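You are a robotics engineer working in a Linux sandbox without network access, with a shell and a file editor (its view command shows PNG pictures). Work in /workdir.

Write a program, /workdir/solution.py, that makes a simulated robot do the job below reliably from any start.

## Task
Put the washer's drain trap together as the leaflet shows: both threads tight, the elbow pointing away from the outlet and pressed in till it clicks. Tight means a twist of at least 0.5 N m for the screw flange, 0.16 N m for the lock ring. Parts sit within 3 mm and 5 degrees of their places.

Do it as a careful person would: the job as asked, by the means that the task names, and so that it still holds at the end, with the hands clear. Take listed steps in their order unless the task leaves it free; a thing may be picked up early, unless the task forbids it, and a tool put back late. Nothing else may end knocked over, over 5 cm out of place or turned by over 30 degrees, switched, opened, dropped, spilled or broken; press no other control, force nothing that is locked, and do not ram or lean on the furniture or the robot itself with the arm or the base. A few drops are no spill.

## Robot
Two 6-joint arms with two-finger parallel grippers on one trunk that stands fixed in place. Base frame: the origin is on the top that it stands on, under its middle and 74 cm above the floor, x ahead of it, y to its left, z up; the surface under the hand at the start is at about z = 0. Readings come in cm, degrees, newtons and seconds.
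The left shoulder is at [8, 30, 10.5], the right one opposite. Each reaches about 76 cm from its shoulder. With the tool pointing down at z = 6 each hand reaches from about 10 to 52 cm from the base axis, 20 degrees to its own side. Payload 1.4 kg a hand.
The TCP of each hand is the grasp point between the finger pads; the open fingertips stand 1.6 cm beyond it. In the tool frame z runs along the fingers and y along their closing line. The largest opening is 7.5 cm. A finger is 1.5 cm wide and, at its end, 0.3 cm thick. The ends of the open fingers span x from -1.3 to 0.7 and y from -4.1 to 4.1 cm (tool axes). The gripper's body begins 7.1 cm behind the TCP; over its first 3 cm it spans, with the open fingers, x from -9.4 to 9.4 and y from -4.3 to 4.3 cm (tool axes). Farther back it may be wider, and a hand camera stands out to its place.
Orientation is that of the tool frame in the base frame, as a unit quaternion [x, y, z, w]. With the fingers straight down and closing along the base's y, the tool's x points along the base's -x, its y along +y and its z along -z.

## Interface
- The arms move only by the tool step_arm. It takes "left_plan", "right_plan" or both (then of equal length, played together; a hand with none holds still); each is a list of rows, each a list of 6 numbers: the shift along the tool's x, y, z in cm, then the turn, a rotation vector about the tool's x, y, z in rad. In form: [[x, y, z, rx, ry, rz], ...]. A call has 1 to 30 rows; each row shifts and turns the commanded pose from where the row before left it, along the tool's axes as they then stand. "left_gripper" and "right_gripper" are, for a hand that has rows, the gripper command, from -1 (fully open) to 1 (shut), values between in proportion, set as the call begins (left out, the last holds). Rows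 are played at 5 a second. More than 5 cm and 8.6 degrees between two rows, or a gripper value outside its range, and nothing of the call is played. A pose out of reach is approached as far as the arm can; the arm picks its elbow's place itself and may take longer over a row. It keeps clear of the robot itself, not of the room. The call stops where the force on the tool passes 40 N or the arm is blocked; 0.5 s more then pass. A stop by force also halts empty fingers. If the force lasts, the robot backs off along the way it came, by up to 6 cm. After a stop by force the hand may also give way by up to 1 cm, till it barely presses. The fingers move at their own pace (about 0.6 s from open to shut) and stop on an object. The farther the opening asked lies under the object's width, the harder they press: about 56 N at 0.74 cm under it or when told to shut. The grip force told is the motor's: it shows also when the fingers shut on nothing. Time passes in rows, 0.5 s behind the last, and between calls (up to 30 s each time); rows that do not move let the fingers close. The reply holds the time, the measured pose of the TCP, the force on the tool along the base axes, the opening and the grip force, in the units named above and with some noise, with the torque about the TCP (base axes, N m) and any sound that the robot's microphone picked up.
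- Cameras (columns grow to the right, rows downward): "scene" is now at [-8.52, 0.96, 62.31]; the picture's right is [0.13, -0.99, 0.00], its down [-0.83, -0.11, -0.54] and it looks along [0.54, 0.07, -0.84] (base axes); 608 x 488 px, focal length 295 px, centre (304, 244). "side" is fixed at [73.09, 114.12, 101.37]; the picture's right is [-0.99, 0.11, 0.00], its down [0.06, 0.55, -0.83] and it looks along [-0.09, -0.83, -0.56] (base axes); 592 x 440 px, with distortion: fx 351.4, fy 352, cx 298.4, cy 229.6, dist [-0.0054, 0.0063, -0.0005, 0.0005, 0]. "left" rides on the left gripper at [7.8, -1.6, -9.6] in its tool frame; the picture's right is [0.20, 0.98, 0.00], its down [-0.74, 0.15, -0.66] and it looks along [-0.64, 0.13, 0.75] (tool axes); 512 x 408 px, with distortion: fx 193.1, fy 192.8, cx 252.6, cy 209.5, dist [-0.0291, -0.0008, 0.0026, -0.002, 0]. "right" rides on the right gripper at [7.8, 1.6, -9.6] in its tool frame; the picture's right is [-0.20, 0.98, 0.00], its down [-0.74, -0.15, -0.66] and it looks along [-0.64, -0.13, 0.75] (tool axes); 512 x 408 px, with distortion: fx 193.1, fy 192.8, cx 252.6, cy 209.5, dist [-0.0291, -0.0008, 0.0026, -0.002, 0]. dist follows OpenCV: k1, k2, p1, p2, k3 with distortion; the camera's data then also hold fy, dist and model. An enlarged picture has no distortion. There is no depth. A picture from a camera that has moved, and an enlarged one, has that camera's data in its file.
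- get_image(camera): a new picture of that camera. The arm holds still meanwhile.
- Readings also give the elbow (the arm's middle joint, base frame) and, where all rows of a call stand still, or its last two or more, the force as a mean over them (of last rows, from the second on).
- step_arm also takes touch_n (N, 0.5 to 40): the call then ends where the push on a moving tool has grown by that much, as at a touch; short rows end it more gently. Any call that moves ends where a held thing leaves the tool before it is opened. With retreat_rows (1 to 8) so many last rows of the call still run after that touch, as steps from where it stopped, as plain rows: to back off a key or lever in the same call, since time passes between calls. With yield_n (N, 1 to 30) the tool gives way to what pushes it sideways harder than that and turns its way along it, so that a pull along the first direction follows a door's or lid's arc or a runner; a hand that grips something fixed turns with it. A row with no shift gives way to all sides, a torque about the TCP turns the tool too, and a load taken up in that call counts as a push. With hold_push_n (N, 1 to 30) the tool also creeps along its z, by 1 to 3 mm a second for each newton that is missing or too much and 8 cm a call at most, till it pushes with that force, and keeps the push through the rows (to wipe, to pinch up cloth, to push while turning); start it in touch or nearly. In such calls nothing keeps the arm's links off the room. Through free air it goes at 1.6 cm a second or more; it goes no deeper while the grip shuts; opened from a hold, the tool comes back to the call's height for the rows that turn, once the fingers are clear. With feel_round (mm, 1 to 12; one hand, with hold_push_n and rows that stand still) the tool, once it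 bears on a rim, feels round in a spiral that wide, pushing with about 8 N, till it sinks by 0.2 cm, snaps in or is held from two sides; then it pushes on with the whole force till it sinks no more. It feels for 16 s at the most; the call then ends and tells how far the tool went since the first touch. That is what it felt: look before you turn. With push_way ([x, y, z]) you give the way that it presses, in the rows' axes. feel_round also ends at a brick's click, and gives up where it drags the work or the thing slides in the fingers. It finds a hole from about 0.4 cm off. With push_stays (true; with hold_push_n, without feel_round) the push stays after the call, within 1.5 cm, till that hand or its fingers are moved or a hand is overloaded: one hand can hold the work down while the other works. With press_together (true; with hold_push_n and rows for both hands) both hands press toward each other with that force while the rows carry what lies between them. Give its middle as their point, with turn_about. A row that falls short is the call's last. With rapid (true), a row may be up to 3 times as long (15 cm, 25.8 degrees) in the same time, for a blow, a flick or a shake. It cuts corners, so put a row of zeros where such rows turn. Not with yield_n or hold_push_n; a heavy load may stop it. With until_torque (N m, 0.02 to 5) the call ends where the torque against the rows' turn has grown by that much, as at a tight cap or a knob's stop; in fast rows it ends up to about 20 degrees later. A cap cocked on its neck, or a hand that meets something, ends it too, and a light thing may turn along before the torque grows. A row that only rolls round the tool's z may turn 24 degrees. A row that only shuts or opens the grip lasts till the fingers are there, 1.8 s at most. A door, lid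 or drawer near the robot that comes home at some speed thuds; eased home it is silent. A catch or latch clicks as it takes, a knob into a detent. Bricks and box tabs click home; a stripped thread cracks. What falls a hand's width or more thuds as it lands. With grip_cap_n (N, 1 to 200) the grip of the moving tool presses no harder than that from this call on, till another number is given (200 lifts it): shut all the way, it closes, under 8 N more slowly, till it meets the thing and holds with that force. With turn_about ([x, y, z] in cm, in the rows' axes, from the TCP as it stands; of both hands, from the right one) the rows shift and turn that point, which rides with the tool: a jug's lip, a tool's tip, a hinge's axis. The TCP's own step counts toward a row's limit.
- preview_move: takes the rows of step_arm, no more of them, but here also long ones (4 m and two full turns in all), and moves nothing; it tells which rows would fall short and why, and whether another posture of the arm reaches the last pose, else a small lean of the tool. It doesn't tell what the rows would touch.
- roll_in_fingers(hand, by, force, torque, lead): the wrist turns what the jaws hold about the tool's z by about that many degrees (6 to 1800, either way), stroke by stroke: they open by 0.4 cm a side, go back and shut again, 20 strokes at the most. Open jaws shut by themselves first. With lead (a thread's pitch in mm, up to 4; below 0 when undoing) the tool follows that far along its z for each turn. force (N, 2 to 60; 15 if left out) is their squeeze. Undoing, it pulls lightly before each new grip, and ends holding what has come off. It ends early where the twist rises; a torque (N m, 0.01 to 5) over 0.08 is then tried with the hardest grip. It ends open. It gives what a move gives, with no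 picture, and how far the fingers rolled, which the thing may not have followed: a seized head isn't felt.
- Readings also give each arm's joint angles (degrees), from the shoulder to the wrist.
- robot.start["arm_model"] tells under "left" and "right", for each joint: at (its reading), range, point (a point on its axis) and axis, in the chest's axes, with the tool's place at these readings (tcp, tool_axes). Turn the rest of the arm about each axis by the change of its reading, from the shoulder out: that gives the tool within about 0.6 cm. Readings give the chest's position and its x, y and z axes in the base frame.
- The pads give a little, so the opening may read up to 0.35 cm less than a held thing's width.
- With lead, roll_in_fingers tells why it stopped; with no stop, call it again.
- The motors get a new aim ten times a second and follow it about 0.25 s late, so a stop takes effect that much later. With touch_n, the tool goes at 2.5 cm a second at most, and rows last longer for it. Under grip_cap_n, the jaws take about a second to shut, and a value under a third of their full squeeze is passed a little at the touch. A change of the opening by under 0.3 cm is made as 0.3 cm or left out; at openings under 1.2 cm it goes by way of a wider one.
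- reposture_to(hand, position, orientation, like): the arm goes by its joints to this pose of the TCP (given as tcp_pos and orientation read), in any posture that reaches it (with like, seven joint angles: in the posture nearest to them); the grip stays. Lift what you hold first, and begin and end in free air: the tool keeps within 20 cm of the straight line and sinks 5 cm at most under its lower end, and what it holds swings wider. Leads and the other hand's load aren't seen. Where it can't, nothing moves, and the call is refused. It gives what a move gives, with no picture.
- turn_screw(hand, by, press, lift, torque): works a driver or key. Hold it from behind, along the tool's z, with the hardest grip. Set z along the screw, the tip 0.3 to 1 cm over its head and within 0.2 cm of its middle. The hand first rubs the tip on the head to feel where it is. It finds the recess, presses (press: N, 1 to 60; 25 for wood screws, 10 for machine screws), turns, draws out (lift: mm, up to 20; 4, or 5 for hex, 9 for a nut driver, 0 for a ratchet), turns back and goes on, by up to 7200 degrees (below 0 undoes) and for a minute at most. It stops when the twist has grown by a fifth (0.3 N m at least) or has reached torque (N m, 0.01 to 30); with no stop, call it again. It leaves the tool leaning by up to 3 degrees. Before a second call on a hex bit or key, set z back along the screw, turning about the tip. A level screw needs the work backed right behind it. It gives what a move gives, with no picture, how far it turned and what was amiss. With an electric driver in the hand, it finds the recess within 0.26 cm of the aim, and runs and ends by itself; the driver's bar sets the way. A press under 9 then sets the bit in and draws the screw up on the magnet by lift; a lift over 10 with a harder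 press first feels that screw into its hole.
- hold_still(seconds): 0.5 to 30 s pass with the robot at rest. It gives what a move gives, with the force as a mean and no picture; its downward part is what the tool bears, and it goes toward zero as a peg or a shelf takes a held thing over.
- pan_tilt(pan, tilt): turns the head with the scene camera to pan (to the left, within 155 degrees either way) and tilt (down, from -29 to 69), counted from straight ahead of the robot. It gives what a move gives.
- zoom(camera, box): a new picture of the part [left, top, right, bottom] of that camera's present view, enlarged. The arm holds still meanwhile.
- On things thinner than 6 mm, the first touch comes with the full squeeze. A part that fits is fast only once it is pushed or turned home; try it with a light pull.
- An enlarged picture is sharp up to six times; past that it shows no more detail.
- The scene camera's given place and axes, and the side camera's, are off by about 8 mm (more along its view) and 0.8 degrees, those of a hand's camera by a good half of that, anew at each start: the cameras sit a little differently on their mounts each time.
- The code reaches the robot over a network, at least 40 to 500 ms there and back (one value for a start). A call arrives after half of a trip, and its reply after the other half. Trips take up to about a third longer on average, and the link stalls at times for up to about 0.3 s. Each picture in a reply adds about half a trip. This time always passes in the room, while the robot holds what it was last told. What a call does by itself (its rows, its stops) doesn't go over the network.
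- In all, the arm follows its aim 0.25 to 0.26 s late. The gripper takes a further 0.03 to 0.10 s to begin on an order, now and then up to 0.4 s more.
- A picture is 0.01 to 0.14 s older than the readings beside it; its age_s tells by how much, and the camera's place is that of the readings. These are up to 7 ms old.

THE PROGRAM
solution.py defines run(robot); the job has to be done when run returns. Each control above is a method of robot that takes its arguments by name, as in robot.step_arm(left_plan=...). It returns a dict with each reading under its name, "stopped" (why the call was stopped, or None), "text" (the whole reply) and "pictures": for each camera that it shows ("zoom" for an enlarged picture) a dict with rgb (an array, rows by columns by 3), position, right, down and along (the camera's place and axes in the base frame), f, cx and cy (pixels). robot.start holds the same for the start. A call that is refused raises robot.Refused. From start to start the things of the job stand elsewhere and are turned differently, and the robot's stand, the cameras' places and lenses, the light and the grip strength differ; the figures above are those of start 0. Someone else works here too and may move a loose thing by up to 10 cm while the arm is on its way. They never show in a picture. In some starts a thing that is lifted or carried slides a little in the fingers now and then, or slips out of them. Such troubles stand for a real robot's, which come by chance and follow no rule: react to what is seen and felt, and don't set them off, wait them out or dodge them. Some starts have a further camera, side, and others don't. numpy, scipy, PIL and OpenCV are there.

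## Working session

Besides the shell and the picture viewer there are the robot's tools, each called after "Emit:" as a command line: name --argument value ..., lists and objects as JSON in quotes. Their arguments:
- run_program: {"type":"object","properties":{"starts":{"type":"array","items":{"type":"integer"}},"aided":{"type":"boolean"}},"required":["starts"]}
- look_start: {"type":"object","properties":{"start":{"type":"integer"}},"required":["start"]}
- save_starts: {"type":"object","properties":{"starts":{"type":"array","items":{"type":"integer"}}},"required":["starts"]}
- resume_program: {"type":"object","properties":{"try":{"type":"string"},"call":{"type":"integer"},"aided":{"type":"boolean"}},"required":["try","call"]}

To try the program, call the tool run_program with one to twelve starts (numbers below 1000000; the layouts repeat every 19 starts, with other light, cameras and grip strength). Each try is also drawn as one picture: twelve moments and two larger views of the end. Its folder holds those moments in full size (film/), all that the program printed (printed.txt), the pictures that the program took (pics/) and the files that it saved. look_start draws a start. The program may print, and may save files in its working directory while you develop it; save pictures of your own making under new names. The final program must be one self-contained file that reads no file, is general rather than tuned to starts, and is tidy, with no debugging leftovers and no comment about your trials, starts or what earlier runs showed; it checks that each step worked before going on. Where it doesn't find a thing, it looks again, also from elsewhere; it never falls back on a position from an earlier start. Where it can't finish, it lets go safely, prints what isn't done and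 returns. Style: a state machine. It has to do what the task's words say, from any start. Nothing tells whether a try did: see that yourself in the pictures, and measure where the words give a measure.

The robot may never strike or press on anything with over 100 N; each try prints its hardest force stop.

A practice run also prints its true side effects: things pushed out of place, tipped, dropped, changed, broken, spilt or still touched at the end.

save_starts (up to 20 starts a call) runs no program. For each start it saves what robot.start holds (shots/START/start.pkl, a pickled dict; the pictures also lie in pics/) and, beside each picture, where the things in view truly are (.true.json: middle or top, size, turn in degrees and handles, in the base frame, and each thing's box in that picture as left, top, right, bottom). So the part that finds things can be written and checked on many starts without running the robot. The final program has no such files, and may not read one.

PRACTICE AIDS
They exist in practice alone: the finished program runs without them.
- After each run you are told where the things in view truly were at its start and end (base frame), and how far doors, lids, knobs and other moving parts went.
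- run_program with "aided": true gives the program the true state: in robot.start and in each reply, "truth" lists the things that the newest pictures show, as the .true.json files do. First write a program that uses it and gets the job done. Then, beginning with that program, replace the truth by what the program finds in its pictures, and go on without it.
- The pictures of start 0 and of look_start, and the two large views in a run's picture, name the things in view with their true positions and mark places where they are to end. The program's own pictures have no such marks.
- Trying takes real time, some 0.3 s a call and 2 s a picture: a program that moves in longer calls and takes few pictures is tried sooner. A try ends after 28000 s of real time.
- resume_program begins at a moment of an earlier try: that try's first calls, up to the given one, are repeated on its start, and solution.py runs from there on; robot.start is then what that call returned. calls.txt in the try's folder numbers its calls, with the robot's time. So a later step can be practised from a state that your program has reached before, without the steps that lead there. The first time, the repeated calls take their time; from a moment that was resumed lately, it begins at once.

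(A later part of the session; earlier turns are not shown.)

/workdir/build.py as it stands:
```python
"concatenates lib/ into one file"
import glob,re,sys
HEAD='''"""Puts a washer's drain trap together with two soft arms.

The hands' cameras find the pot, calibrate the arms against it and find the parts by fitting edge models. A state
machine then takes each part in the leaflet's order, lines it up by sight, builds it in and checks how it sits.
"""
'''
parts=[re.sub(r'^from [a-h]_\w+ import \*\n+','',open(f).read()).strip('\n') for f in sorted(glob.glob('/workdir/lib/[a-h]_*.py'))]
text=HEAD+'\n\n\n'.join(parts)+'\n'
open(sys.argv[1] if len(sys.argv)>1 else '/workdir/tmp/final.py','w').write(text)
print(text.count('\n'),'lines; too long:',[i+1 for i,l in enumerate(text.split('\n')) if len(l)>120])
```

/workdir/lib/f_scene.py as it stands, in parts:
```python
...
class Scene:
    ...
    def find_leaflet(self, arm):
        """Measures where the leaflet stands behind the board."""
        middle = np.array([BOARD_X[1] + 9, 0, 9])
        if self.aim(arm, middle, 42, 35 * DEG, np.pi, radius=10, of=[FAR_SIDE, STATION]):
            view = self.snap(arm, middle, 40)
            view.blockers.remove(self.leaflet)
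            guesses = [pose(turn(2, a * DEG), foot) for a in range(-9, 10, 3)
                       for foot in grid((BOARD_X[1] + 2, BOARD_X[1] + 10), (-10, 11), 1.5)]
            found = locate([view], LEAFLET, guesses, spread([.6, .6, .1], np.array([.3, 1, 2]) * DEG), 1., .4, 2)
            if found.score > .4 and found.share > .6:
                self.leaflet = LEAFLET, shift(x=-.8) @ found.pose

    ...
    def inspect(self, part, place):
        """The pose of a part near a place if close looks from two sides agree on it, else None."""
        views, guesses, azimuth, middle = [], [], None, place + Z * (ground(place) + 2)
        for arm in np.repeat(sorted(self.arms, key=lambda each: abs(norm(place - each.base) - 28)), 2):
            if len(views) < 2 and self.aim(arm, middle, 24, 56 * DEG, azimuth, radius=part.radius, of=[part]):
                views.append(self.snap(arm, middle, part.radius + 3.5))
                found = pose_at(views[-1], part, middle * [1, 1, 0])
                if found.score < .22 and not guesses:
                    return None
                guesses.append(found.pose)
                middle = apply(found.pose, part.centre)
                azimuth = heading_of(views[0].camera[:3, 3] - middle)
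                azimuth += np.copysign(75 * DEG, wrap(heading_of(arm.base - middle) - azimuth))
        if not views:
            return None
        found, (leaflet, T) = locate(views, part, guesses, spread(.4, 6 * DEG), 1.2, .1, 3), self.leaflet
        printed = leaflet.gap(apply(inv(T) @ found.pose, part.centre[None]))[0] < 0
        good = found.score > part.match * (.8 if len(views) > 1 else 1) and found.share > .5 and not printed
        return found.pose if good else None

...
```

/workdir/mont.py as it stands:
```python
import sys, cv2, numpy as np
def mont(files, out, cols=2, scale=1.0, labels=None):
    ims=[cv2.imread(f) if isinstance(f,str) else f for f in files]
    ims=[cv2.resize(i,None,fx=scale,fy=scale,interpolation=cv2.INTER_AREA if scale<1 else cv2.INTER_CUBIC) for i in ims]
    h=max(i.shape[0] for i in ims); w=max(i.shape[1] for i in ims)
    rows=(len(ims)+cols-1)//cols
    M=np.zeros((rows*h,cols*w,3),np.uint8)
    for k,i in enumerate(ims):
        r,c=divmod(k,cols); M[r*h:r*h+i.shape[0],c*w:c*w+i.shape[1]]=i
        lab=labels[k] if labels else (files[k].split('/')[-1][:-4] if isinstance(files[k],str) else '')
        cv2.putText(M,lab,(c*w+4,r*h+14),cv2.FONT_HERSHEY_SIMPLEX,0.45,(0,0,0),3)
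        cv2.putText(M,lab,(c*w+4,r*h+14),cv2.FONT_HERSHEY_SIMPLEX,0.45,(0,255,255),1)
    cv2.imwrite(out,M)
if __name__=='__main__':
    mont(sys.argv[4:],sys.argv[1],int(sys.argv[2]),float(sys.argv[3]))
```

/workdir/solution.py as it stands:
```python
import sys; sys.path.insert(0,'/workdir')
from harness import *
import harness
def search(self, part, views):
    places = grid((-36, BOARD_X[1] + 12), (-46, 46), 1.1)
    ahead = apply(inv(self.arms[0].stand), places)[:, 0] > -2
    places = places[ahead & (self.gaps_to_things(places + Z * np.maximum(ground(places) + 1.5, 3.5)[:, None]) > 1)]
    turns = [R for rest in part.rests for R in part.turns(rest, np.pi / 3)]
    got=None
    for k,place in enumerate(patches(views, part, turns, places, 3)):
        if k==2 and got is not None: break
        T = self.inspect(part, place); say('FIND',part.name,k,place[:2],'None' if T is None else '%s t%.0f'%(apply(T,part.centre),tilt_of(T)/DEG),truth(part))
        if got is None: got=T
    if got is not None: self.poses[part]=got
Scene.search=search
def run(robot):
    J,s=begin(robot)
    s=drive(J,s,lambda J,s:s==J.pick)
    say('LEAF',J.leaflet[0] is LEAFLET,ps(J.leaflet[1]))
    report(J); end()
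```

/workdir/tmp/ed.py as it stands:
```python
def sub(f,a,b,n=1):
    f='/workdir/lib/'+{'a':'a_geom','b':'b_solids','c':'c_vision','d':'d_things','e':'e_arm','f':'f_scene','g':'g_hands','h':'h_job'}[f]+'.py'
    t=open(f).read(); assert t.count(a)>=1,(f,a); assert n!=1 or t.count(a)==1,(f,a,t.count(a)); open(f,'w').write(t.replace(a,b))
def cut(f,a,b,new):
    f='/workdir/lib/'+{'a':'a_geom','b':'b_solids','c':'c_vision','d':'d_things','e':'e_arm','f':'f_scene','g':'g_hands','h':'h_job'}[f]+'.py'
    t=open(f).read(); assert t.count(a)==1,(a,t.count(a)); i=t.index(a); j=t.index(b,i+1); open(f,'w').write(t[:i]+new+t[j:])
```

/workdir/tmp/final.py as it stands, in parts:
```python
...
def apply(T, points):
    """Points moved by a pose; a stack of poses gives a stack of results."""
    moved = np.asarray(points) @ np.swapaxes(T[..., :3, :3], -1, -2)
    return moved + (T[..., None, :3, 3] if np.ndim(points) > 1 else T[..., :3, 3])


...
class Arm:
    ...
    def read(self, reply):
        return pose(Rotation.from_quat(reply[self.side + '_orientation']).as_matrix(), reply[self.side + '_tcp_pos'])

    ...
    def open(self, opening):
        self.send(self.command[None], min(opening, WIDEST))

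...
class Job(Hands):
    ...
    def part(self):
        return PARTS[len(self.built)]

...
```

```bash
cd /workdir; for s in 66 52 45; do grep -B8 "FIND cup" runs/042_start$s/out.txt | grep "v2\|FIND cup" | cut -c1-130; done; a=$(for s in 66 52; do ls runs/042_start$s/dbg/*cup_1.jpg | tail -1; done); python mont.py tmp/m.png 4 0.7 $(for f in $a; do echo ${f/_1.jpg/_0.jpg} $f; done)
```

```text
  #118 fit cup v2 s0.68 e139 sh1.00 (4.72 -15.32 0.82 t0.5@29 y-0) c[  4.74 -15.31   3.62] from(4.83 -15.26 0.84 t0.3@27 y0) TRUE 
FIND cup 0 [  4.7 -15.2] [  4.74 -15.31   3.62] t1 TRUE [  4.8 -15.2   3.7] t0 y158.0
  #124 fit cup v2 s0.68 e47 sh0.86 (18.80 15.44 2.53 t88.4@96 y-174) c[18.5  18.23  2.61] from(18.53 14.77 2.94 t91.1@93 y-177) TR
FIND cup 1 [16.8 17.8] None TRUE [  4.8 -15.2   3.7] t0 y158.0
  #109 fit cup v2 s0.77 e157 sh1.00 (8.15 -14.19 0.83 t0.2@74 y0) c[  8.15 -14.19   3.63] from(8.20 -14.16 0.82 t0.2@72 y0) TRUE [
FIND cup 0 [  8.  -14.1] [  8.15 -14.19   3.63] t0 TRUE [  8.1 -14.2   3.7] t0 y122.0
  #113 fit cup v2 s0.53 e19 sh0.48 (21.78 11.92 2.38 t90.1@84 y175) c[22.06 14.7   2.37] from(21.79 11.71 2.63 t87.1@86 y177) TRUE
FIND cup 1 [20.1 14.5] None TRUE [  8.1 -14.2   3.7] t0 y122.0
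  #103 fit cup v2 s0.40 e46 sh1.00 (5.97 -14.49 0.93 t0.3@48 y0) c[  5.98 -14.47   3.73] from(6.06 -14.51 0.93 t0.1@90 y0) TRUE [ 
FIND cup 0 [  6.9 -14.1] [  5.98 -14.47   3.73] t0 TRUE [  6.  -14.5   3.7] t0 y-90.0
  #107 fit cup v2 s0.37 e7 sh0.64 (21.39 11.31 2.72 t89.3@91 y-179) c[21.35 14.11  2.76] from(21.33 10.57 2.84 t89.7@91 y-179) TRU
FIND cup 1 [19.  14.5] None TRUE [  6.  -14.5   3.7] t0 y-90.0
```

View /workdir/tmp/m.png

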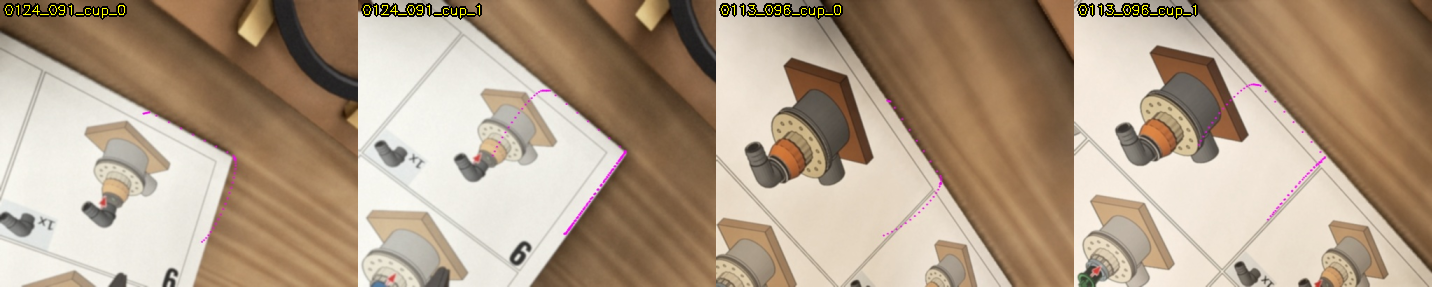

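```bash
cd /workdir/tmp; python - <<'E'
from ed import *
sub('f','''leaflet.gap(apply(inv(T) @ found.pose, part.centre[None]))[0] < 0''','''leaflet.gap(apply(inv(T) @ found.pose, part.skin)).min() < -1.6''')
sub('f','found.score > .4 and found.share > .6:','found.score > .35 and found.share > .6:')
E
cd ..; sed -n '20,24p' runs/042_start66/calls.txt | cut -c1-300; cat runs/042_start66/pics/020_zoom.json 2>/dev/null | head -c 600; ls runs/042_start66 | grep -v ck_; df -h /workdir | tail -1; du -sh runs; for s in 22 24 30; do grep "^==" runs/040_start$s/out.txt | tail -1; done
```

```text
20 26.5 s zoom
21 30.6 s step_arm
22 30.7 s zoom
23 33.3 s step_arm
24 33.4 s zoom
calls.txt
data.pkl
dbg
film
film.png
log.pkl
out.txt
pics
printed.txt
solution.py
/dev/vda        252G   22G   60G  27% /
19G	runs
== #724 end finish cpu133 wall2394 t1086
== #709 end finish cpu130 wall2372 t1075
== #636 end finish cpu130 wall2581 t1078
```

```bash
cd /workdir; python build.py /workdir/solution.py; cp -r lib tmp/lib_043; python -c "
import ast; ast.parse(open('/workdir/solution.py').read())"; head -22 solution.py
```

```text
2200 lines; too long: []
"""Puts a washer's drain trap together with two soft arms.

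The hands' cameras find the pot, calibrate the arms against it and find the parts by fitting edge models. A state
machine then takes each part in the leaflet's order, lines it up by sight, builds it in and checks how it sits.
"""
import re
from bisect import insort
from contextlib import suppress
from dataclasses import dataclass, replace
from itertools import compress, product
from operator import itemgetter

import cv2
import numpy as np
from numpy.lib.stride_tricks import sliding_window_view
from scipy.optimize import least_squares
from scipy.spatial import ConvexHull
from scipy.spatial.transform import Rotation

# Lengths are in cm, angles in rad, poses are 4 x 4 matrices.
DEG = np.pi / 180
X, Y, Z = np.eye(3)
```

Emit:
run_program --starts '[60,61,62,63,64,65,67,68,69,71,72,73]'

```text
start 60: the program ran to its end; ended at 1330 s after 685 calls; force stops 0; side effects: none; picture: runs/043_start60/film.png
truly, at the start (base frame, cm): water seal cup middle [44.7, -8.7, 3.7], turned 51.0 degrees; flange gasket middle [40.0, 28.0, 2.4], turned -90.0 degrees; odour pipe middle [32.4, -8.1, 5.6], turned 96.0 degrees; lint basket middle [15.8, 18.5, 1.8], turned -94.0 degrees; rubber bush middle [18.2, 8.7, 1.1], turned 106.0 degrees; screw flange middle [20.0, -15.7, 3.2], turned 116.0 degrees; lock ring middle [19.7, 34.7, 2.3], turned 161.0 degrees; hose elbow middle [15.2, -0.5, 1.7], turned 28.0 degrees; yellow t-shirt middle [35.0, -48.1, 0.2], its own corners (two of the hem, then the upper outer ends) [[51.7, -25.0, 0.2], [18.4, -25.0, 0.2], [9.8, -59.6, 0.3], [60.2, -59.6, 0.3]], the middle of its top edge [35.0, -68.4, 0.2], 100% lying open; trap pot middle [36.5, 7.6, 5.5], turned -90.0 degrees; trap board middle [34.5, 7.0, 1.5],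 turned -90.0 degrees; trap leaflet middle [61.7, 14.8, 13.3], turned -90.0 degrees
truly, at the end (base frame, cm): water seal cup middle [36.5, 7.0, 6.3], turned 66.0 degrees; flange gasket middle [36.6, 7.0, 10.0], turned -37.0 degrees; odour pipe middle [36.7, 7.0, 10.0], turned 115.0 degrees; lint basket middle [36.6, 7.0, 13.7], turned 121.0 degrees; rubber bush middle [36.6, 7.0, 16.1], turned 139.0 degrees; screw flange middle [36.6, 7.0, 11.5], turned 164.0 degrees; lock ring middle [36.6, 7.0, 14.7], turned 137.0 degrees; hose elbow middle [36.6, 4.9, 18.2], turned -90.0 degrees; yellow t-shirt middle [35.0, -48.1, 0.2], its own corners (two of the hem, then the upper outer ends) [[51.7, -25.0, 0.2], [18.4, -25.0, 0.2], [9.8, -59.6, 0.3], [60.2, -59.6, 0.3]], the middle of its top edge [35.0, -68.4, 0.2], 100% lying open; trap pot middle [36.6, 7.6, 5.5], turned -90.0 degrees; trap board middle [34.5, 7.0, 1.5], turned -90.0 degrees
Setback: the left arm cannot get there.
The drain trap is put together.

start 61: the program ran to its end; ended at 1118 s after 684 calls; force stops 0; side effects: none; picture: runs/043_start61/film.png
truly, at the start (base frame, cm): water seal cup middle [45.6, -21.8, 3.7], turned 144.0 degrees; flange gasket middle [40.0, 13.0, 2.4], turned -90.0 degrees; odour pipe middle [46.8, -30.3, 5.6], turned -95.0 degrees; lint basket middle [17.3, -4.3, 2.7], turned -130.0 degrees; rubber bush middle [21.4, 3.2, 2.0], turned 67.0 degrees; screw flange middle [25.3, -30.7, 3.3], turned -132.0 degrees; lock ring middle [19.8, 12.1, 2.4], turned 103.0 degrees; hose elbow middle [15.5, -15.3, 1.7], turned 100.0 degrees; trap pot middle [36.5, -7.4, 5.5], turned -90.0 degrees; trap board middle [34.5, -8.0, 1.5], turned -90.0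 degrees; trap leaflet middle [62.2, -15.6, 13.3], turned -88.0 degrees; yellow t-shirt middle [35.0, -63.1, 0.2], its own corners (two of the hem, then the upper outer ends) [[51.7, -40.0, 0.2], [18.4, -40.0, 0.2], [9.8, -74.6, 0.3], [60.2, -74.6, 0.3]], the middle of its top edge [35.0, -83.4, 0.2], 100% lying open
truly, at the end (base frame, cm): water seal cup middle [36.5, -7.9, 6.3], turned 120.0 degrees; flange gasket middle [36.5, -7.9, 10.0], turned -78.0 degrees; odour pipe middle [36.4, -8.0, 10.0], turned -65.0 degrees; lint basket middle [36.5, -8.0, 13.7], turned -161.0 degrees; rubber bush middle [36.4, -8.0, 16.1], turned 30.0 degrees; screw flange middle [36.4, -8.0, 11.5], turned -66.0 degrees; lock ring middle [36.4, -8.0, 14.7], turned 144.0 degrees; hose elbow middle [36.5, -10.1, 18.2], turned -89.0 degrees; yellow t-shirt middle [35.0, -63.1, 0.2], its own corners (two of the hem, then the upper outer ends) [[51.7, -40.0, 0.2], [18.4, -40.0, 0.2], [9.8, -74.6, 0.3], [60.2, -74.6, 0.3]], the middle of its top edge [35.0, -83.4, 0.2], 100% lying open; trap pot middle [36.5, -7.4, 5.5], turned -91.0 degrees; trap board middle [34.5, -8.0, 1.5], turned -90.0 degrees
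Setback: no way to take the elbow.
The drain trap is put together.

start 62: the program ran to its end; ended at 1340 s after 905 calls; force stops 0; side effects: none; picture: runs/043_start62/film.png
truly, at the start (base frame, cm): water seal cup middle [39.8, -15.1, 3.7], turned 97.0 degrees; flange gasket middle [40.0, 23.0, 2.4], turned -90.0 degrees; odour pipe middle [34.7, -23.4, 5.6], turned -24.0 degrees; lint basket middle [15.0, 6.5, 2.7], turned -61.0 degrees; rubber bush middle [13.2, 15.6, 1.1], turned 67.0 degrees; screw flange middle [21.5, -19.7, 3.3], turned -56.0 degrees; lock ring middle [24.6, 22.8, 2.6], turned -175.0 degrees; hose elbow middle [20.5, -4.4, 2.5], turned 107.0 degrees; yellow t-shirt middle [35.0, -53.1, 0.2], its own corners (two of the hem, then the upper outer ends) [[51.7, -30.0, 0.2], [18.4, -30.0, 0.2], [9.8, -64.6, 0.3], [60.2, -64.6, 0.3]], the middle of its top edge [35.0, -73.4, 0.2], 100% lying open; trap pot middle [36.5, 2.6, 5.5], turned -90.0 degrees; trap board middle [34.5, 2.0, 1.5], turned -90.0 degrees; trap leaflet middle [62.7, 8.8, 13.3], turned -91.0 degrees; clothes tray middle [65.6, 12.2, -16.7], turned -90.0 degrees
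truly, at the end (base frame, cm): water seal cup middle [36.7, 2.0, 6.3], turned 146.0 degrees; flange gasket middle [36.6, 2.1, 10.0], turned -51.0 degrees; odour pipe middle [36.6, 2.0, 10.0], turned -10.0 degrees; rubber bush middle [36.6, 2.0, 16.1], turned 58.0 degrees; screw flange middle [36.6, 2.0, 11.5], turned -7.0 degrees; lock ring middle [36.6, 2.0, 14.7], turned 95.0 degrees; hose elbow middle [36.6, -0.1, 18.2], turned -90.0 degrees; yellow t-shirt middle [35.0, -53.1, 0.2], its own corners (two of the hem, then the upper outer ends) [[51.7, -30.0, 0.2], [18.4, -30.0, 0.2], [9.8, -64.6, 0.3], [60.2, -64.6, 0.3]], the middle of its top edge [35.0, -73.4, 0.2], 100% lying open; trap pot middle [36.6, 2.6, 5.5], turned -91.0 degrees
Setback: the right hand lost what it held.
Setback: the right hand lost what it held.
Setback: the basket caught on its way in.
Setback: the basket caught on its way in.
Setback: the elbow sits badly in the fingers.
The drain trap is put together.

start 63: the program ran to its end; ended at 1618 s after 950 calls; force stops 0; side effects: none; picture: runs/043_start63/film.png
truly, at the start (base frame, cm): water seal cup middle [45.4, -16.1, 3.7], turned 148.0 degrees; flange gasket middle [40.0, 18.0, 2.4], turned -90.0 degrees; odour pipe middle [40.0, -25.3, 5.6], turned -175.0 degrees; lint basket middle [17.3, 11.3, 2.7], turned 132.0 degrees; rubber bush middle [13.0, 1.5, 1.1], turned -40.0 degrees; screw flange middle [28.0, -23.9, 3.3], turned 66.0 degrees; lock ring middle [28.7, 21.6, 2.6], turned 45.0 degrees; hose elbow middle [15.9, -9.0, 1.7], turned 153.0 degrees; trap pot middle [36.5, -2.4, 5.5], turned -90.0 degrees; trap board middle [34.5, -3.0, 1.5], turned -90.0 degrees; yellow t-shirt middle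 [35.0, -58.1, 0.2], its own corners (two of the hem, then the upper outer ends) [[51.7, -35.0, 0.2], [18.4, -35.0, 0.2], [9.8, -69.6, 0.3], [60.2, -69.6, 0.3]], the middle of its top edge [35.0, -78.4, 0.2], 100% lying open; trap leaflet middle [64.2, -8.1, 13.3], turned -88.0 degrees; clothes tray middle [65.6, 7.2, -16.7], turned -90.0 degrees
truly, at the end (base frame, cm): water seal cup middle [36.6, -3.1, 6.3], turned 167.0 degrees; flange gasket middle [39.3, 7.3, 5.3], turned -63.0 degrees; odour pipe middle [36.6, -3.0, 10.0], turned -153.0 degrees; lint basket middle [36.5, -3.0, 13.7], turned 91.0 degrees; rubber bush middle [36.5, -3.0, 16.0], turned -23.0 degrees; screw flange middle [36.5, -3.0, 11.5], turned 77.0 degrees; lock ring middle [36.5, -3.0, 14.7], turned -13.0 degrees; hose elbow middle [36.5, -5.1, 18.2], turned -89.0 degrees; yellow t-shirt middle [35.0, -58.1, 0.2], its own corners (two of the hem, then the upper outer ends) [[51.7, -35.0, 0.2], [18.4, -35.0, 0.2], [9.8, -69.6, 0.3], [60.2, -69.6, 0.3]], the middle of its top edge [35.0, -78.4, 0.2], 100% lying open
Setback: the left hand lost what it held.
Setback: the gasket is not seen on the trap.
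Setback: the flange is not where it was.
Setback: the left hand lost what it held.
Setback: the bush is not in the fingers.
Setback: the bush sits badly in the fingers.
The drain trap is put together.

start 64: the program ran to its end; ended at 1179 s after 734 calls; force stops 0; side effects: none; picture: runs/043_start64/film.png
truly, at the start (base frame, cm): water seal cup middle [42.5, -12.5, 3.7], turned -90.0 degrees; flange gasket middle [40.0, 23.0, 2.4], turned -90.0 degrees; odour pipe middle [37.4, -19.7, 5.6], turned 107.0 degrees; lint basket middle [15.6, 3.6, 2.7], turned 140.0 degrees; rubber bush middle [24.5, 6.0, 2.0], turned -90.0 degrees; screw flange middle [26.3, -19.4, 3.3], turned 101.0 degrees; lock ring middle [26.4, 22.4, 2.6], turned -173.0 degrees; hose elbow middle [15.8, -5.0, 1.7], turned 168.0 degrees; yellow t-shirt middle [35.0, -53.1, 0.2], its own corners (two of the hem, then the upper outer ends) [[51.7, -30.0, 0.2], [18.4, -30.0, 0.2], [9.8, -64.6, 0.3], [60.2, -64.6, 0.3]], the middle of its top edge [35.0, -73.4, 0.2], 100% lying open; trap pot middle [36.5, 2.6, 5.5], turned -90.0 degrees; trap board middle [34.5, 2.0, 1.5], turned -90.0 degrees; trap leaflet middle [65.4, -2.1, 13.3], turned -90.0 degrees
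truly, at the end (base frame, cm): water seal cup middle [36.6, 2.1, 6.3], turned -71.0 degrees; flange gasket middle [36.6, 2.1, 10.0], turned -28.0 degrees; odour pipe middle [36.5, 2.0, 10.0], turned 138.0 degrees; lint basket middle [36.4, 2.0, 13.7], turned 165.0 degrees; rubber bush middle [36.6, 2.1, 16.1], turned -93.0 degrees; screw flange middle [36.6, 2.1, 11.5], turned 127.0 degrees; lock ring middle [36.6, 2.1, 14.7], turned 101.0 degrees; hose elbow middle [36.6, 0.0, 18.2], turned -90.0 degrees; yellow t-shirt middle [35.0, -53.1, 0.2], its own corners (two of the hem, then the upper outer ends) [[51.7, -30.0, 0.2], [18.4, -30.0, 0.2], [9.8, -64.6, 0.3], [60.2, -64.6, 0.3]], the middle of its top edge [35.0, -73.4, 0.2], 100% lying open; trap pot middle [36.6, 2.7, 5.5], turned -90.0 degrees
Setback: the bush is not in its place.
The drain trap is put together.

start 65: the program ran to its end; ended at 1258 s after 749 calls; force stops 0; side effects: none; picture: runs/043_start65/film.png
truly, at the start (base frame, cm): water seal cup middle [45.8, -24.0, 3.7], turned 98.0 degrees; flange gasket middle [40.0, 18.0, 2.4], turned -90.0 degrees; odour pipe middle [32.9, -25.1, 5.6], turned 78.0 degrees; lint basket middle [10.3, 8.7, 2.7], turned 48.0 degrees; rubber bush middle [20.2, 0.6, 1.7], turned -112.0 degrees; screw flange middle [19.7, -26.3, 3.1], turned -156.0 degrees; lock ring middle [28.0, 23.7, 2.6], turned 41.0 degrees; hose elbow middle [24.5, -10.2, 3.9], turned -90.0 degrees; trap pot middle [36.5, -2.4, 5.5], turned -90.0 degrees; trap board middle [34.5, -3.0, 1.5], turned -90.0 degrees; yellow t-shirt middle [35.0, -58.1, 0.2], its own corners (two of the hem, then the upper outer ends) [[51.7, -35.0, 0.2], [18.4, -35.0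, 0.2], [9.8, -69.6, 0.3], [60.2, -69.6, 0.3]], the middle of its top edge [35.0, -78.4, 0.2], 100% lying open; trap leaflet middle [61.5, 2.6, 13.3], turned -92.0 degrees; clothes tray middle [65.6, 7.2, -16.7], turned -90.0 degrees
truly, at the end (base frame, cm): water seal cup middle [36.6, -2.9, 6.3], turned 97.0 degrees; flange gasket middle [36.6, -2.9, 10.0], turned -31.0 degrees; odour pipe middle [36.6, -3.1, 10.0], turned 107.0 degrees; lint basket middle [36.7, -3.1, 13.7], turned 54.0 degrees; rubber bush middle [36.5, -3.0, 16.1], turned 31.0 degrees; screw flange middle [36.5, -3.0, 11.5], turned -51.0 degrees; lock ring middle [36.5, -3.0, 14.7], turned -13.0 degrees; hose elbow middle [36.6, -5.1, 18.2], turned -89.0 degrees; yellow t-shirt middle [35.0, -58.1, 0.2], its own corners (two of the hem, then the upper outer ends) [[51.7, -35.0, 0.2], [18.4, -35.0, 0.2], [9.8, -69.6, 0.3], [60.2, -69.6, 0.3]], the middle of its top edge [35.0, -78.4, 0.2], 100% lying open
Setback: the basket caught on its way in.
Setback: the basket caught on its way in.
Setback: the left arm cannot reach.
Setback: the bush sits badly in the fingers.
The drain trap is put together.

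start 67: the program ran to its end; ended at 1046 s after 613 calls; force stops 0; side effects: none; picture: runs/043_start67/film.png
truly, at the start (base frame, cm): water seal cup middle [40.3, -18.4, 3.7], turned -52.0 degrees; flange gasket middle [40.0, 18.0, 2.4], turned -90.0 degrees; odour pipe middle [38.7, -27.5, 5.6], turned -151.0 degrees; lint basket middle [14.6, -1.5, 2.7], turned -119.0 degrees; screw flange middle [25.0, -25.3, 3.3], turned 171.0 degrees; lock ring middle [25.8, 24.0, 2.6], turned 81.0 degrees; hose elbow middle [15.9, -11.9, 1.7], turned -113.0 degrees; trap pot middle [36.5, -2.4, 5.5], turned -90.0 degrees; trap board middle [34.5, -3.0, 1.5], turned -90.0 degrees; yellow t-shirt middle [35.0, -58.1, 0.2], its own corners (two of the hem, then the upper outer ends) [[51.7, -35.0, 0.2], [18.4, -35.0, 0.2], [9.8, -69.6, 0.3], [60.2, -69.6, 0.3]], the middle of its top edge [35.0, -78.4, 0.2], 100% lying open; trap leaflet middle [62.2, 3.6, 13.3], turned -90.0 degrees
truly, at the end (base frame, cm): water seal cup middle [36.6, -3.1, 6.3], turned -44.0 degrees; flange gasket middle [36.5, -3.0, 10.0], turned -38.0 degrees; odour pipe middle [36.6, -3.1, 10.0], turned -111.0 degrees; lint basket middle [36.6, -3.2, 13.7], turned -161.0 degrees; rubber bush middle [36.5, -3.0, 16.1], turned -24.0 degrees; screw flange middle [36.5, -3.0, 11.5], turned -141.0 degrees; lock ring middle [36.5, -3.0, 14.7], turned 45.0 degrees; hose elbow middle [36.6, -5.1, 18.2], turned -88.0 degrees; yellow t-shirt middle [35.0, -58.1, 0.2], its own corners (two of the hem, then the upper outer ends) [[51.7, -35.0, 0.2], [18.4, -35.0, 0.2], [9.8, -69.6, 0.3], [60.2, -69.6, 0.3]], the middle of its top edge [35.0, -78.4, 0.2], 100% lying open
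The drain trap is put together.

start 68: the program ran to its end; ended at 1453 s after 697 calls; force stops 0; side effects: none; picture: runs/043_start68/film.png
truly, at the start (base frame, cm): water seal cup middle [42.5, -17.5, 3.7], turned -90.0 degrees; flange gasket middle [40.0, 18.0, 2.4], turned -90.0 degrees; odour pipe middle [42.9, -27.4, 5.6], turned -84.0 degrees; lint basket middle [12.7, -3.0, 2.7], turned 107.0 degrees; rubber bush middle [24.5, 1.0, 2.0], turned -90.0 degrees; screw flange middle [29.7, -24.8, 3.3], turned -166.0 degrees; lock ring middle [24.9, 19.2, 2.6], turned -19.0 degrees; hose elbow middle [17.6, -12.1, 1.9], turned 175.0 degrees; trap pot middle [36.5, -2.4, 5.5], turned -90.0 degrees; trap board middle [34.5, -3.0, 1.5], turned -90.0 degrees; yellow t-shirt middle [35.0, -58.1, 0.2], its own corners (two of the hem, then the upper outer ends) [[51.7, -35.0, 0.2], [18.4, -35.0, 0.2], [9.8, -69.6, 0.3], [60.2, -69.6, 0.3]], the middle of its top edge [35.0, -78.4, 0.2], 100% lying open; trap leaflet middle [64.2, -8.7, 13.3], turned -99.0 degrees
truly, at the end (base frame, cm): water seal cup middle [36.6, -2.9, 6.3], turned -70.0 degrees; flange gasket middle [36.5, -2.8, 10.0], turned -46.0 degrees; odour pipe middle [36.6, -2.8, 10.0], turned -42.0 degrees; lint basket middle [36.6, -2.8, 13.7], turned 72.0 degrees; rubber bush middle [36.6, -2.9, 16.1], turned -115.0 degrees; screw flange middle [36.6, -2.9, 11.5], turned -131.0 degrees; lock ring middle [36.6, -2.9, 14.7], turned -83.0 degrees; hose elbow middle [36.6, -5.0, 18.2], turned -91.0 degrees; yellow t-shirt middle [35.0, -58.1, 0.2], its own corners (two of the hem, then the upper outer ends) [[51.7, -35.0, 0.2], [18.4, -35.0, 0.2], [9.8, -69.6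, 0.3], [60.2, -69.6, 0.3]], the middle of its top edge [35.0, -78.4, 0.2], 100% lying open; trap pot middle [36.6, -2.3, 5.5], turned -90.0 degrees; trap board middle [34.6, -2.9, 1.5], turned -90.0 degrees
The drain trap is put together.

start 69: the program ran to its end; ended at 1248 s after 717 calls; force stops 0; side effects: none; picture: runs/043_start69/film.png
truly, at the start (base frame, cm): water seal cup middle [36.0, -21.2, 3.7], turned -75.0 degrees; flange gasket middle [35.0, 18.0, 2.4], turned -90.0 degrees; odour pipe middle [42.8, -30.2, 5.6], turned -32.0 degrees; lint basket middle [16.7, -0.1, 3.6], turned 34.0 degrees; rubber bush middle [7.8, 8.6, 1.1], turned -151.0 degrees; screw flange middle [23.5, -25.8, 3.3], turned -90.0 degrees; lock ring middle [15.0, 24.3, 2.4], turned -90.0 degrees; hose elbow middle [18.5, -13.1, 2.6], turned 141.0 degrees; trap pot middle [31.5, -2.4, 5.5], turned -90.0 degrees; trap board middle [29.5, -3.0, 1.5], turned -90.0 degrees; yellow t-shirt middle [30.0, -58.1, 0.2], its own corners (two of the hem, then the upper outer ends) [[46.7, -35.0, 0.2], [13.4, -35.0, 0.2], [4.8, -69.6, 0.3], [55.2, -69.6, 0.3]], the middle of its top edge [30.0, -78.4, 0.2], 100% lying open; trap leaflet middle [58.7, 0.7, 13.3], turned -85.0 degrees; clothes tray middle [60.6, 7.2, -16.7], turned -90.0 degrees
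truly, at the end (base frame, cm): water seal cup middle [31.5, -2.8, 6.3], turned -57.0 degrees; flange gasket middle [31.4, -3.0, 10.0], turned -69.0 degrees; odour pipe middle [31.6, -2.9, 10.0], turned 12.0 degrees; rubber bush middle [31.5, -3.0, 16.1], turned -157.0 degrees; screw flange middle [31.5, -3.0, 11.5], turned -33.0 degrees; lock ring middle [31.5, -3.0, 14.7], turned 126.0 degrees; hose elbow middle [31.5, -5.1, 18.2], turned -90.0 degrees; yellow t-shirt middle [30.0, -58.1, 0.2], its own corners (two of the hem, then the upper outer ends) [[46.7, -35.0, 0.2], [13.4, -35.0, 0.2], [4.8, -69.6, 0.3], [55.2, -69.6, 0.3]], the middle of its top edge [30.0, -78.4, 0.2], 100% lying open; trap pot middle [31.5, -2.4, 5.5], turned -91.0 degrees; trap board middle [29.5, -3.0, 1.5], turned -90.0 degrees
Setback: the elbow sits badly in the fingers.
Setback: the fingers did not get round the elbow.
The drain trap is put together.

start 71: the program ran to its end; ended at 1205 s after 647 calls; force stops 0; side effects: none; picture: runs/043_start71/film.png
truly, at the start (base frame, cm): water seal cup middle [39.6, -7.2, 3.7], turned 122.0 degrees; flange gasket middle [35.0, 28.0, 2.4], turned -90.0 degrees; odour pipe middle [42.5, -20.3, 5.6], turned -90.0 degrees; lint basket middle [7.3, 15.1, 2.7], turned -136.0 degrees; rubber bush middle [9.7, 7.7, 1.1], turned -69.0 degrees; screw flange middle [23.5, -15.8, 3.3], turned -90.0 degrees; lock ring middle [22.8, 34.5, 2.6], turned -24.0 degrees; hose elbow middle [19.5, -0.2, 3.9], turned -90.0 degrees; yellow t-shirt middle [30.0, -48.1, 0.2], its own corners (two of the hem, then the upper outer ends) [[46.7, -25.0, 0.2], [13.4, -25.0, 0.2], [4.8, -59.6, 0.3], [55.2, -59.6, 0.3]], the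 middle of its top edge [30.0, -68.4, 0.2], 100% lying open; trap pot middle [31.5, 7.6, 5.5], turned -90.0 degrees; trap leaflet middle [60.1, 13.9, 13.3], turned -96.0 degrees; trap board middle [29.5, 7.0, 1.5], turned -90.0 degrees; clothes tray middle [60.6, 17.2, -16.7], turned -90.0 degrees
truly, at the end (base frame, cm): water seal cup middle [31.6, 7.1, 6.3], turned 141.0 degrees; flange gasket middle [31.5, 7.1, 10.0], turned -18.0 degrees; odour pipe middle [31.6, 7.0, 10.0], turned -53.0 degrees; lint basket middle [31.6, 7.1, 13.7], turned 124.0 degrees; rubber bush middle [31.5, 7.1, 16.1], turned -54.0 degrees; screw flange middle [31.5, 7.0, 11.5], turned -70.0 degrees; lock ring middle [31.5, 7.0, 14.7], turned -159.0 degrees; hose elbow middle [31.5, 4.9, 18.2], turned -90.0 degrees; yellow t-shirt middle [30.0, -48.1, 0.2], its own corners (two of the hem, then the upper outer ends) [[46.7, -25.0, 0.2], [13.4, -25.0, 0.2], [4.8, -59.6, 0.3], [55.2, -59.6, 0.3]], the middle of its top edge [30.0, -68.4, 0.2], 100% lying open; trap pot middle [31.5, 7.6, 5.5], turned -91.0 degrees; trap board middle [29.5, 7.0, 1.5], turned -90.0 degrees
Setback: the flange is not where it was.
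The drain trap is put together.

start 72: the program ran to its end; ended at 1119 s after 709 calls; force stops 0; side effects: none; picture: runs/043_start72/film.png
truly, at the start (base frame, cm): water seal cup middle [42.5, -17.5, 3.7], turned -90.0 degrees; flange gasket middle [40.0, 18.0, 2.4], turned -90.0 degrees; odour pipe middle [47.0, -25.8, 5.6], turned 113.0 degrees; lint basket middle [12.1, 12.1, 2.7], turned 163.0 degrees; rubber bush middle [13.3, -1.6, 1.1], turned 34.0 degrees; screw flange middle [32.2, -21.5, 3.3], turned 177.0 degrees; lock ring middle [22.1, 17.6, 2.6], turned 155.0 degrees; hose elbow middle [19.5, -17.8, 2.3], turned -115.0 degrees; trap pot middle [36.5, -2.4, 5.5], turned -90.0 degrees; trap board middle [34.5, -3.0, 1.5], turned -90.0 degrees; yellow t-shirt middle [35.0, -58.1, 0.2], its own corners (two of the hem, then the upper outer ends) [[51.7, -35.0, 0.2], [18.4, -35.0, 0.2], [9.8, -69.6, 0.3], [60.2, -69.6, 0.3]], the middle of its top edge [35.0, -78.4, 0.2], 100% lying open; trap leaflet middle [65.6, -1.2, 13.3], turned -96.0 degrees
truly, at the end (base frame, cm): water seal cup middle [36.7, -2.9, 6.3], turned -70.0 degrees; flange gasket middle [36.7, -3.0, 10.0], turned -48.0 degrees; odour pipe middle [36.7, -3.0, 10.0], turned 154.0 degrees; lint basket middle [36.7, -3.0, 13.7], turned 118.0 degrees; rubber bush middle [36.6, -2.9, 16.1], turned -6.0 degrees; screw flange middle [36.6, -3.0, 11.5], turned -168.0 degrees; lock ring middle [36.6, -3.0, 14.7], turned 84.0 degrees; hose elbow middle [36.6, -5.1, 18.2], turned -89.0 degrees; yellow t-shirt middle [35.0, -58.1, 0.2], its own corners (two of the hem, then the upper outer ends) [[51.7, -35.0, 0.2], [18.4, -35.0, 0.2], [9.8, -69.6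, 0.3], [60.2, -69.6, 0.3]], the middle of its top edge [35.0, -78.4, 0.2], 100% lying open
Setback: the pipe caught on its way in.
The drain trap is put together.

start 73: the program ran to its end; ended at 1168 s after 645 calls; force stops 0; side effects: none; picture: runs/043_start73/film.png
truly, at the start (base frame, cm): water seal cup middle [40.0, -18.9, 3.7], turned 117.0 degrees; flange gasket middle [40.0, 18.0, 2.4], turned -90.0 degrees; odour pipe middle [37.6, -28.5, 5.6], turned -10.0 degrees; lint basket middle [17.6, 6.2, 2.7], turned 80.0 degrees; rubber bush middle [16.9, -1.7, 1.1], turned 70.0 degrees; screw flange middle [22.6, -25.9, 3.3], turned 47.0 degrees; lock ring middle [22.6, 16.9, 2.6], turned -89.0 degrees; hose elbow middle [17.3, -12.2, 1.7], turned -70.0 degrees; trap pot middle [36.5, -2.4, 5.5], turned -90.0 degrees; trap board middle [34.5, -3.0, 1.5], turned -90.0 degrees; yellow t-shirt middle [35.0, -58.1, 0.2], its own corners (two of the hem, then the upper outer ends) [[51.7, -35.0, 0.2], [18.4, -35.0, 0.2], [9.8, -69.6, 0.3], [60.2, -69.6, 0.3]], the middle of its top edge [35.0, -78.4, 0.2], 100% lying open; trap leaflet middle [63.6, 1.7, 13.3], turned -86.0 degrees; clothes tray middle [65.6, 7.2, -16.7], turned -90.0 degrees
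truly, at the end (base frame, cm): water seal cup middle [36.5, -3.0, 6.3], turned 135.0 degrees; flange gasket middle [36.4, -3.0, 10.0], turned -65.0 degrees; odour pipe middle [36.4, -3.0, 10.0], turned 30.0 degrees; rubber bush middle [36.5, -3.0, 16.1], turned 39.0 degrees; screw flange middle [36.5, -3.0, 11.5], turned 103.0 degrees; lock ring middle [36.5, -3.0, 14.7], turned -166.0 degrees; hose elbow middle [36.5, -5.1, 18.2], turned -90.0 degrees; yellow t-shirt middle [35.0, -58.1, 0.2], its own corners (two of the hem, then the upper outer ends) [[51.7, -35.0, 0.2], [18.4, -35.0, 0.2], [9.8, -69.6, 0.3], [60.2, -69.6, 0.3]], the middle of its top edge [35.0, -78.4, 0.2], 100% lying open; trap pot middle [36.5, -2.4, 5.5], turned -91.0 degrees; trap board middle [34.5, -3.0, 1.5], turned -90.0 degrees
The drain trap is put together.
```

```bash
cd /workdir; cd runs/043_start63; awk '$1>=125 && $1<=330 && $4=="zoom" {printf "%s ", $1}' calls.txt; echo; cd ../..; python mont.py tmp/m.png 8 0.37 $(ls runs/043_start63/pics/*.png | awk -F/ '{n=$4+0; if (n>=128 && n<=290) print}' | head -64)
```

```text
126 127 129 130 132 133 135 136 138 139 143 144 149 151 161 170 171 173 177 179 181 184 186 188 191 193 195 197 200 202 205 207 209 212 214 216 218 221 226 228 230 232 235 237 239 242 244 250 251 252 253 260 261 263 265 267 269 272 274 276 279 281 283 285 287 290 292 294 297 299 301 303 305 307 311 315 317 319 322 324 326 328 330 
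```

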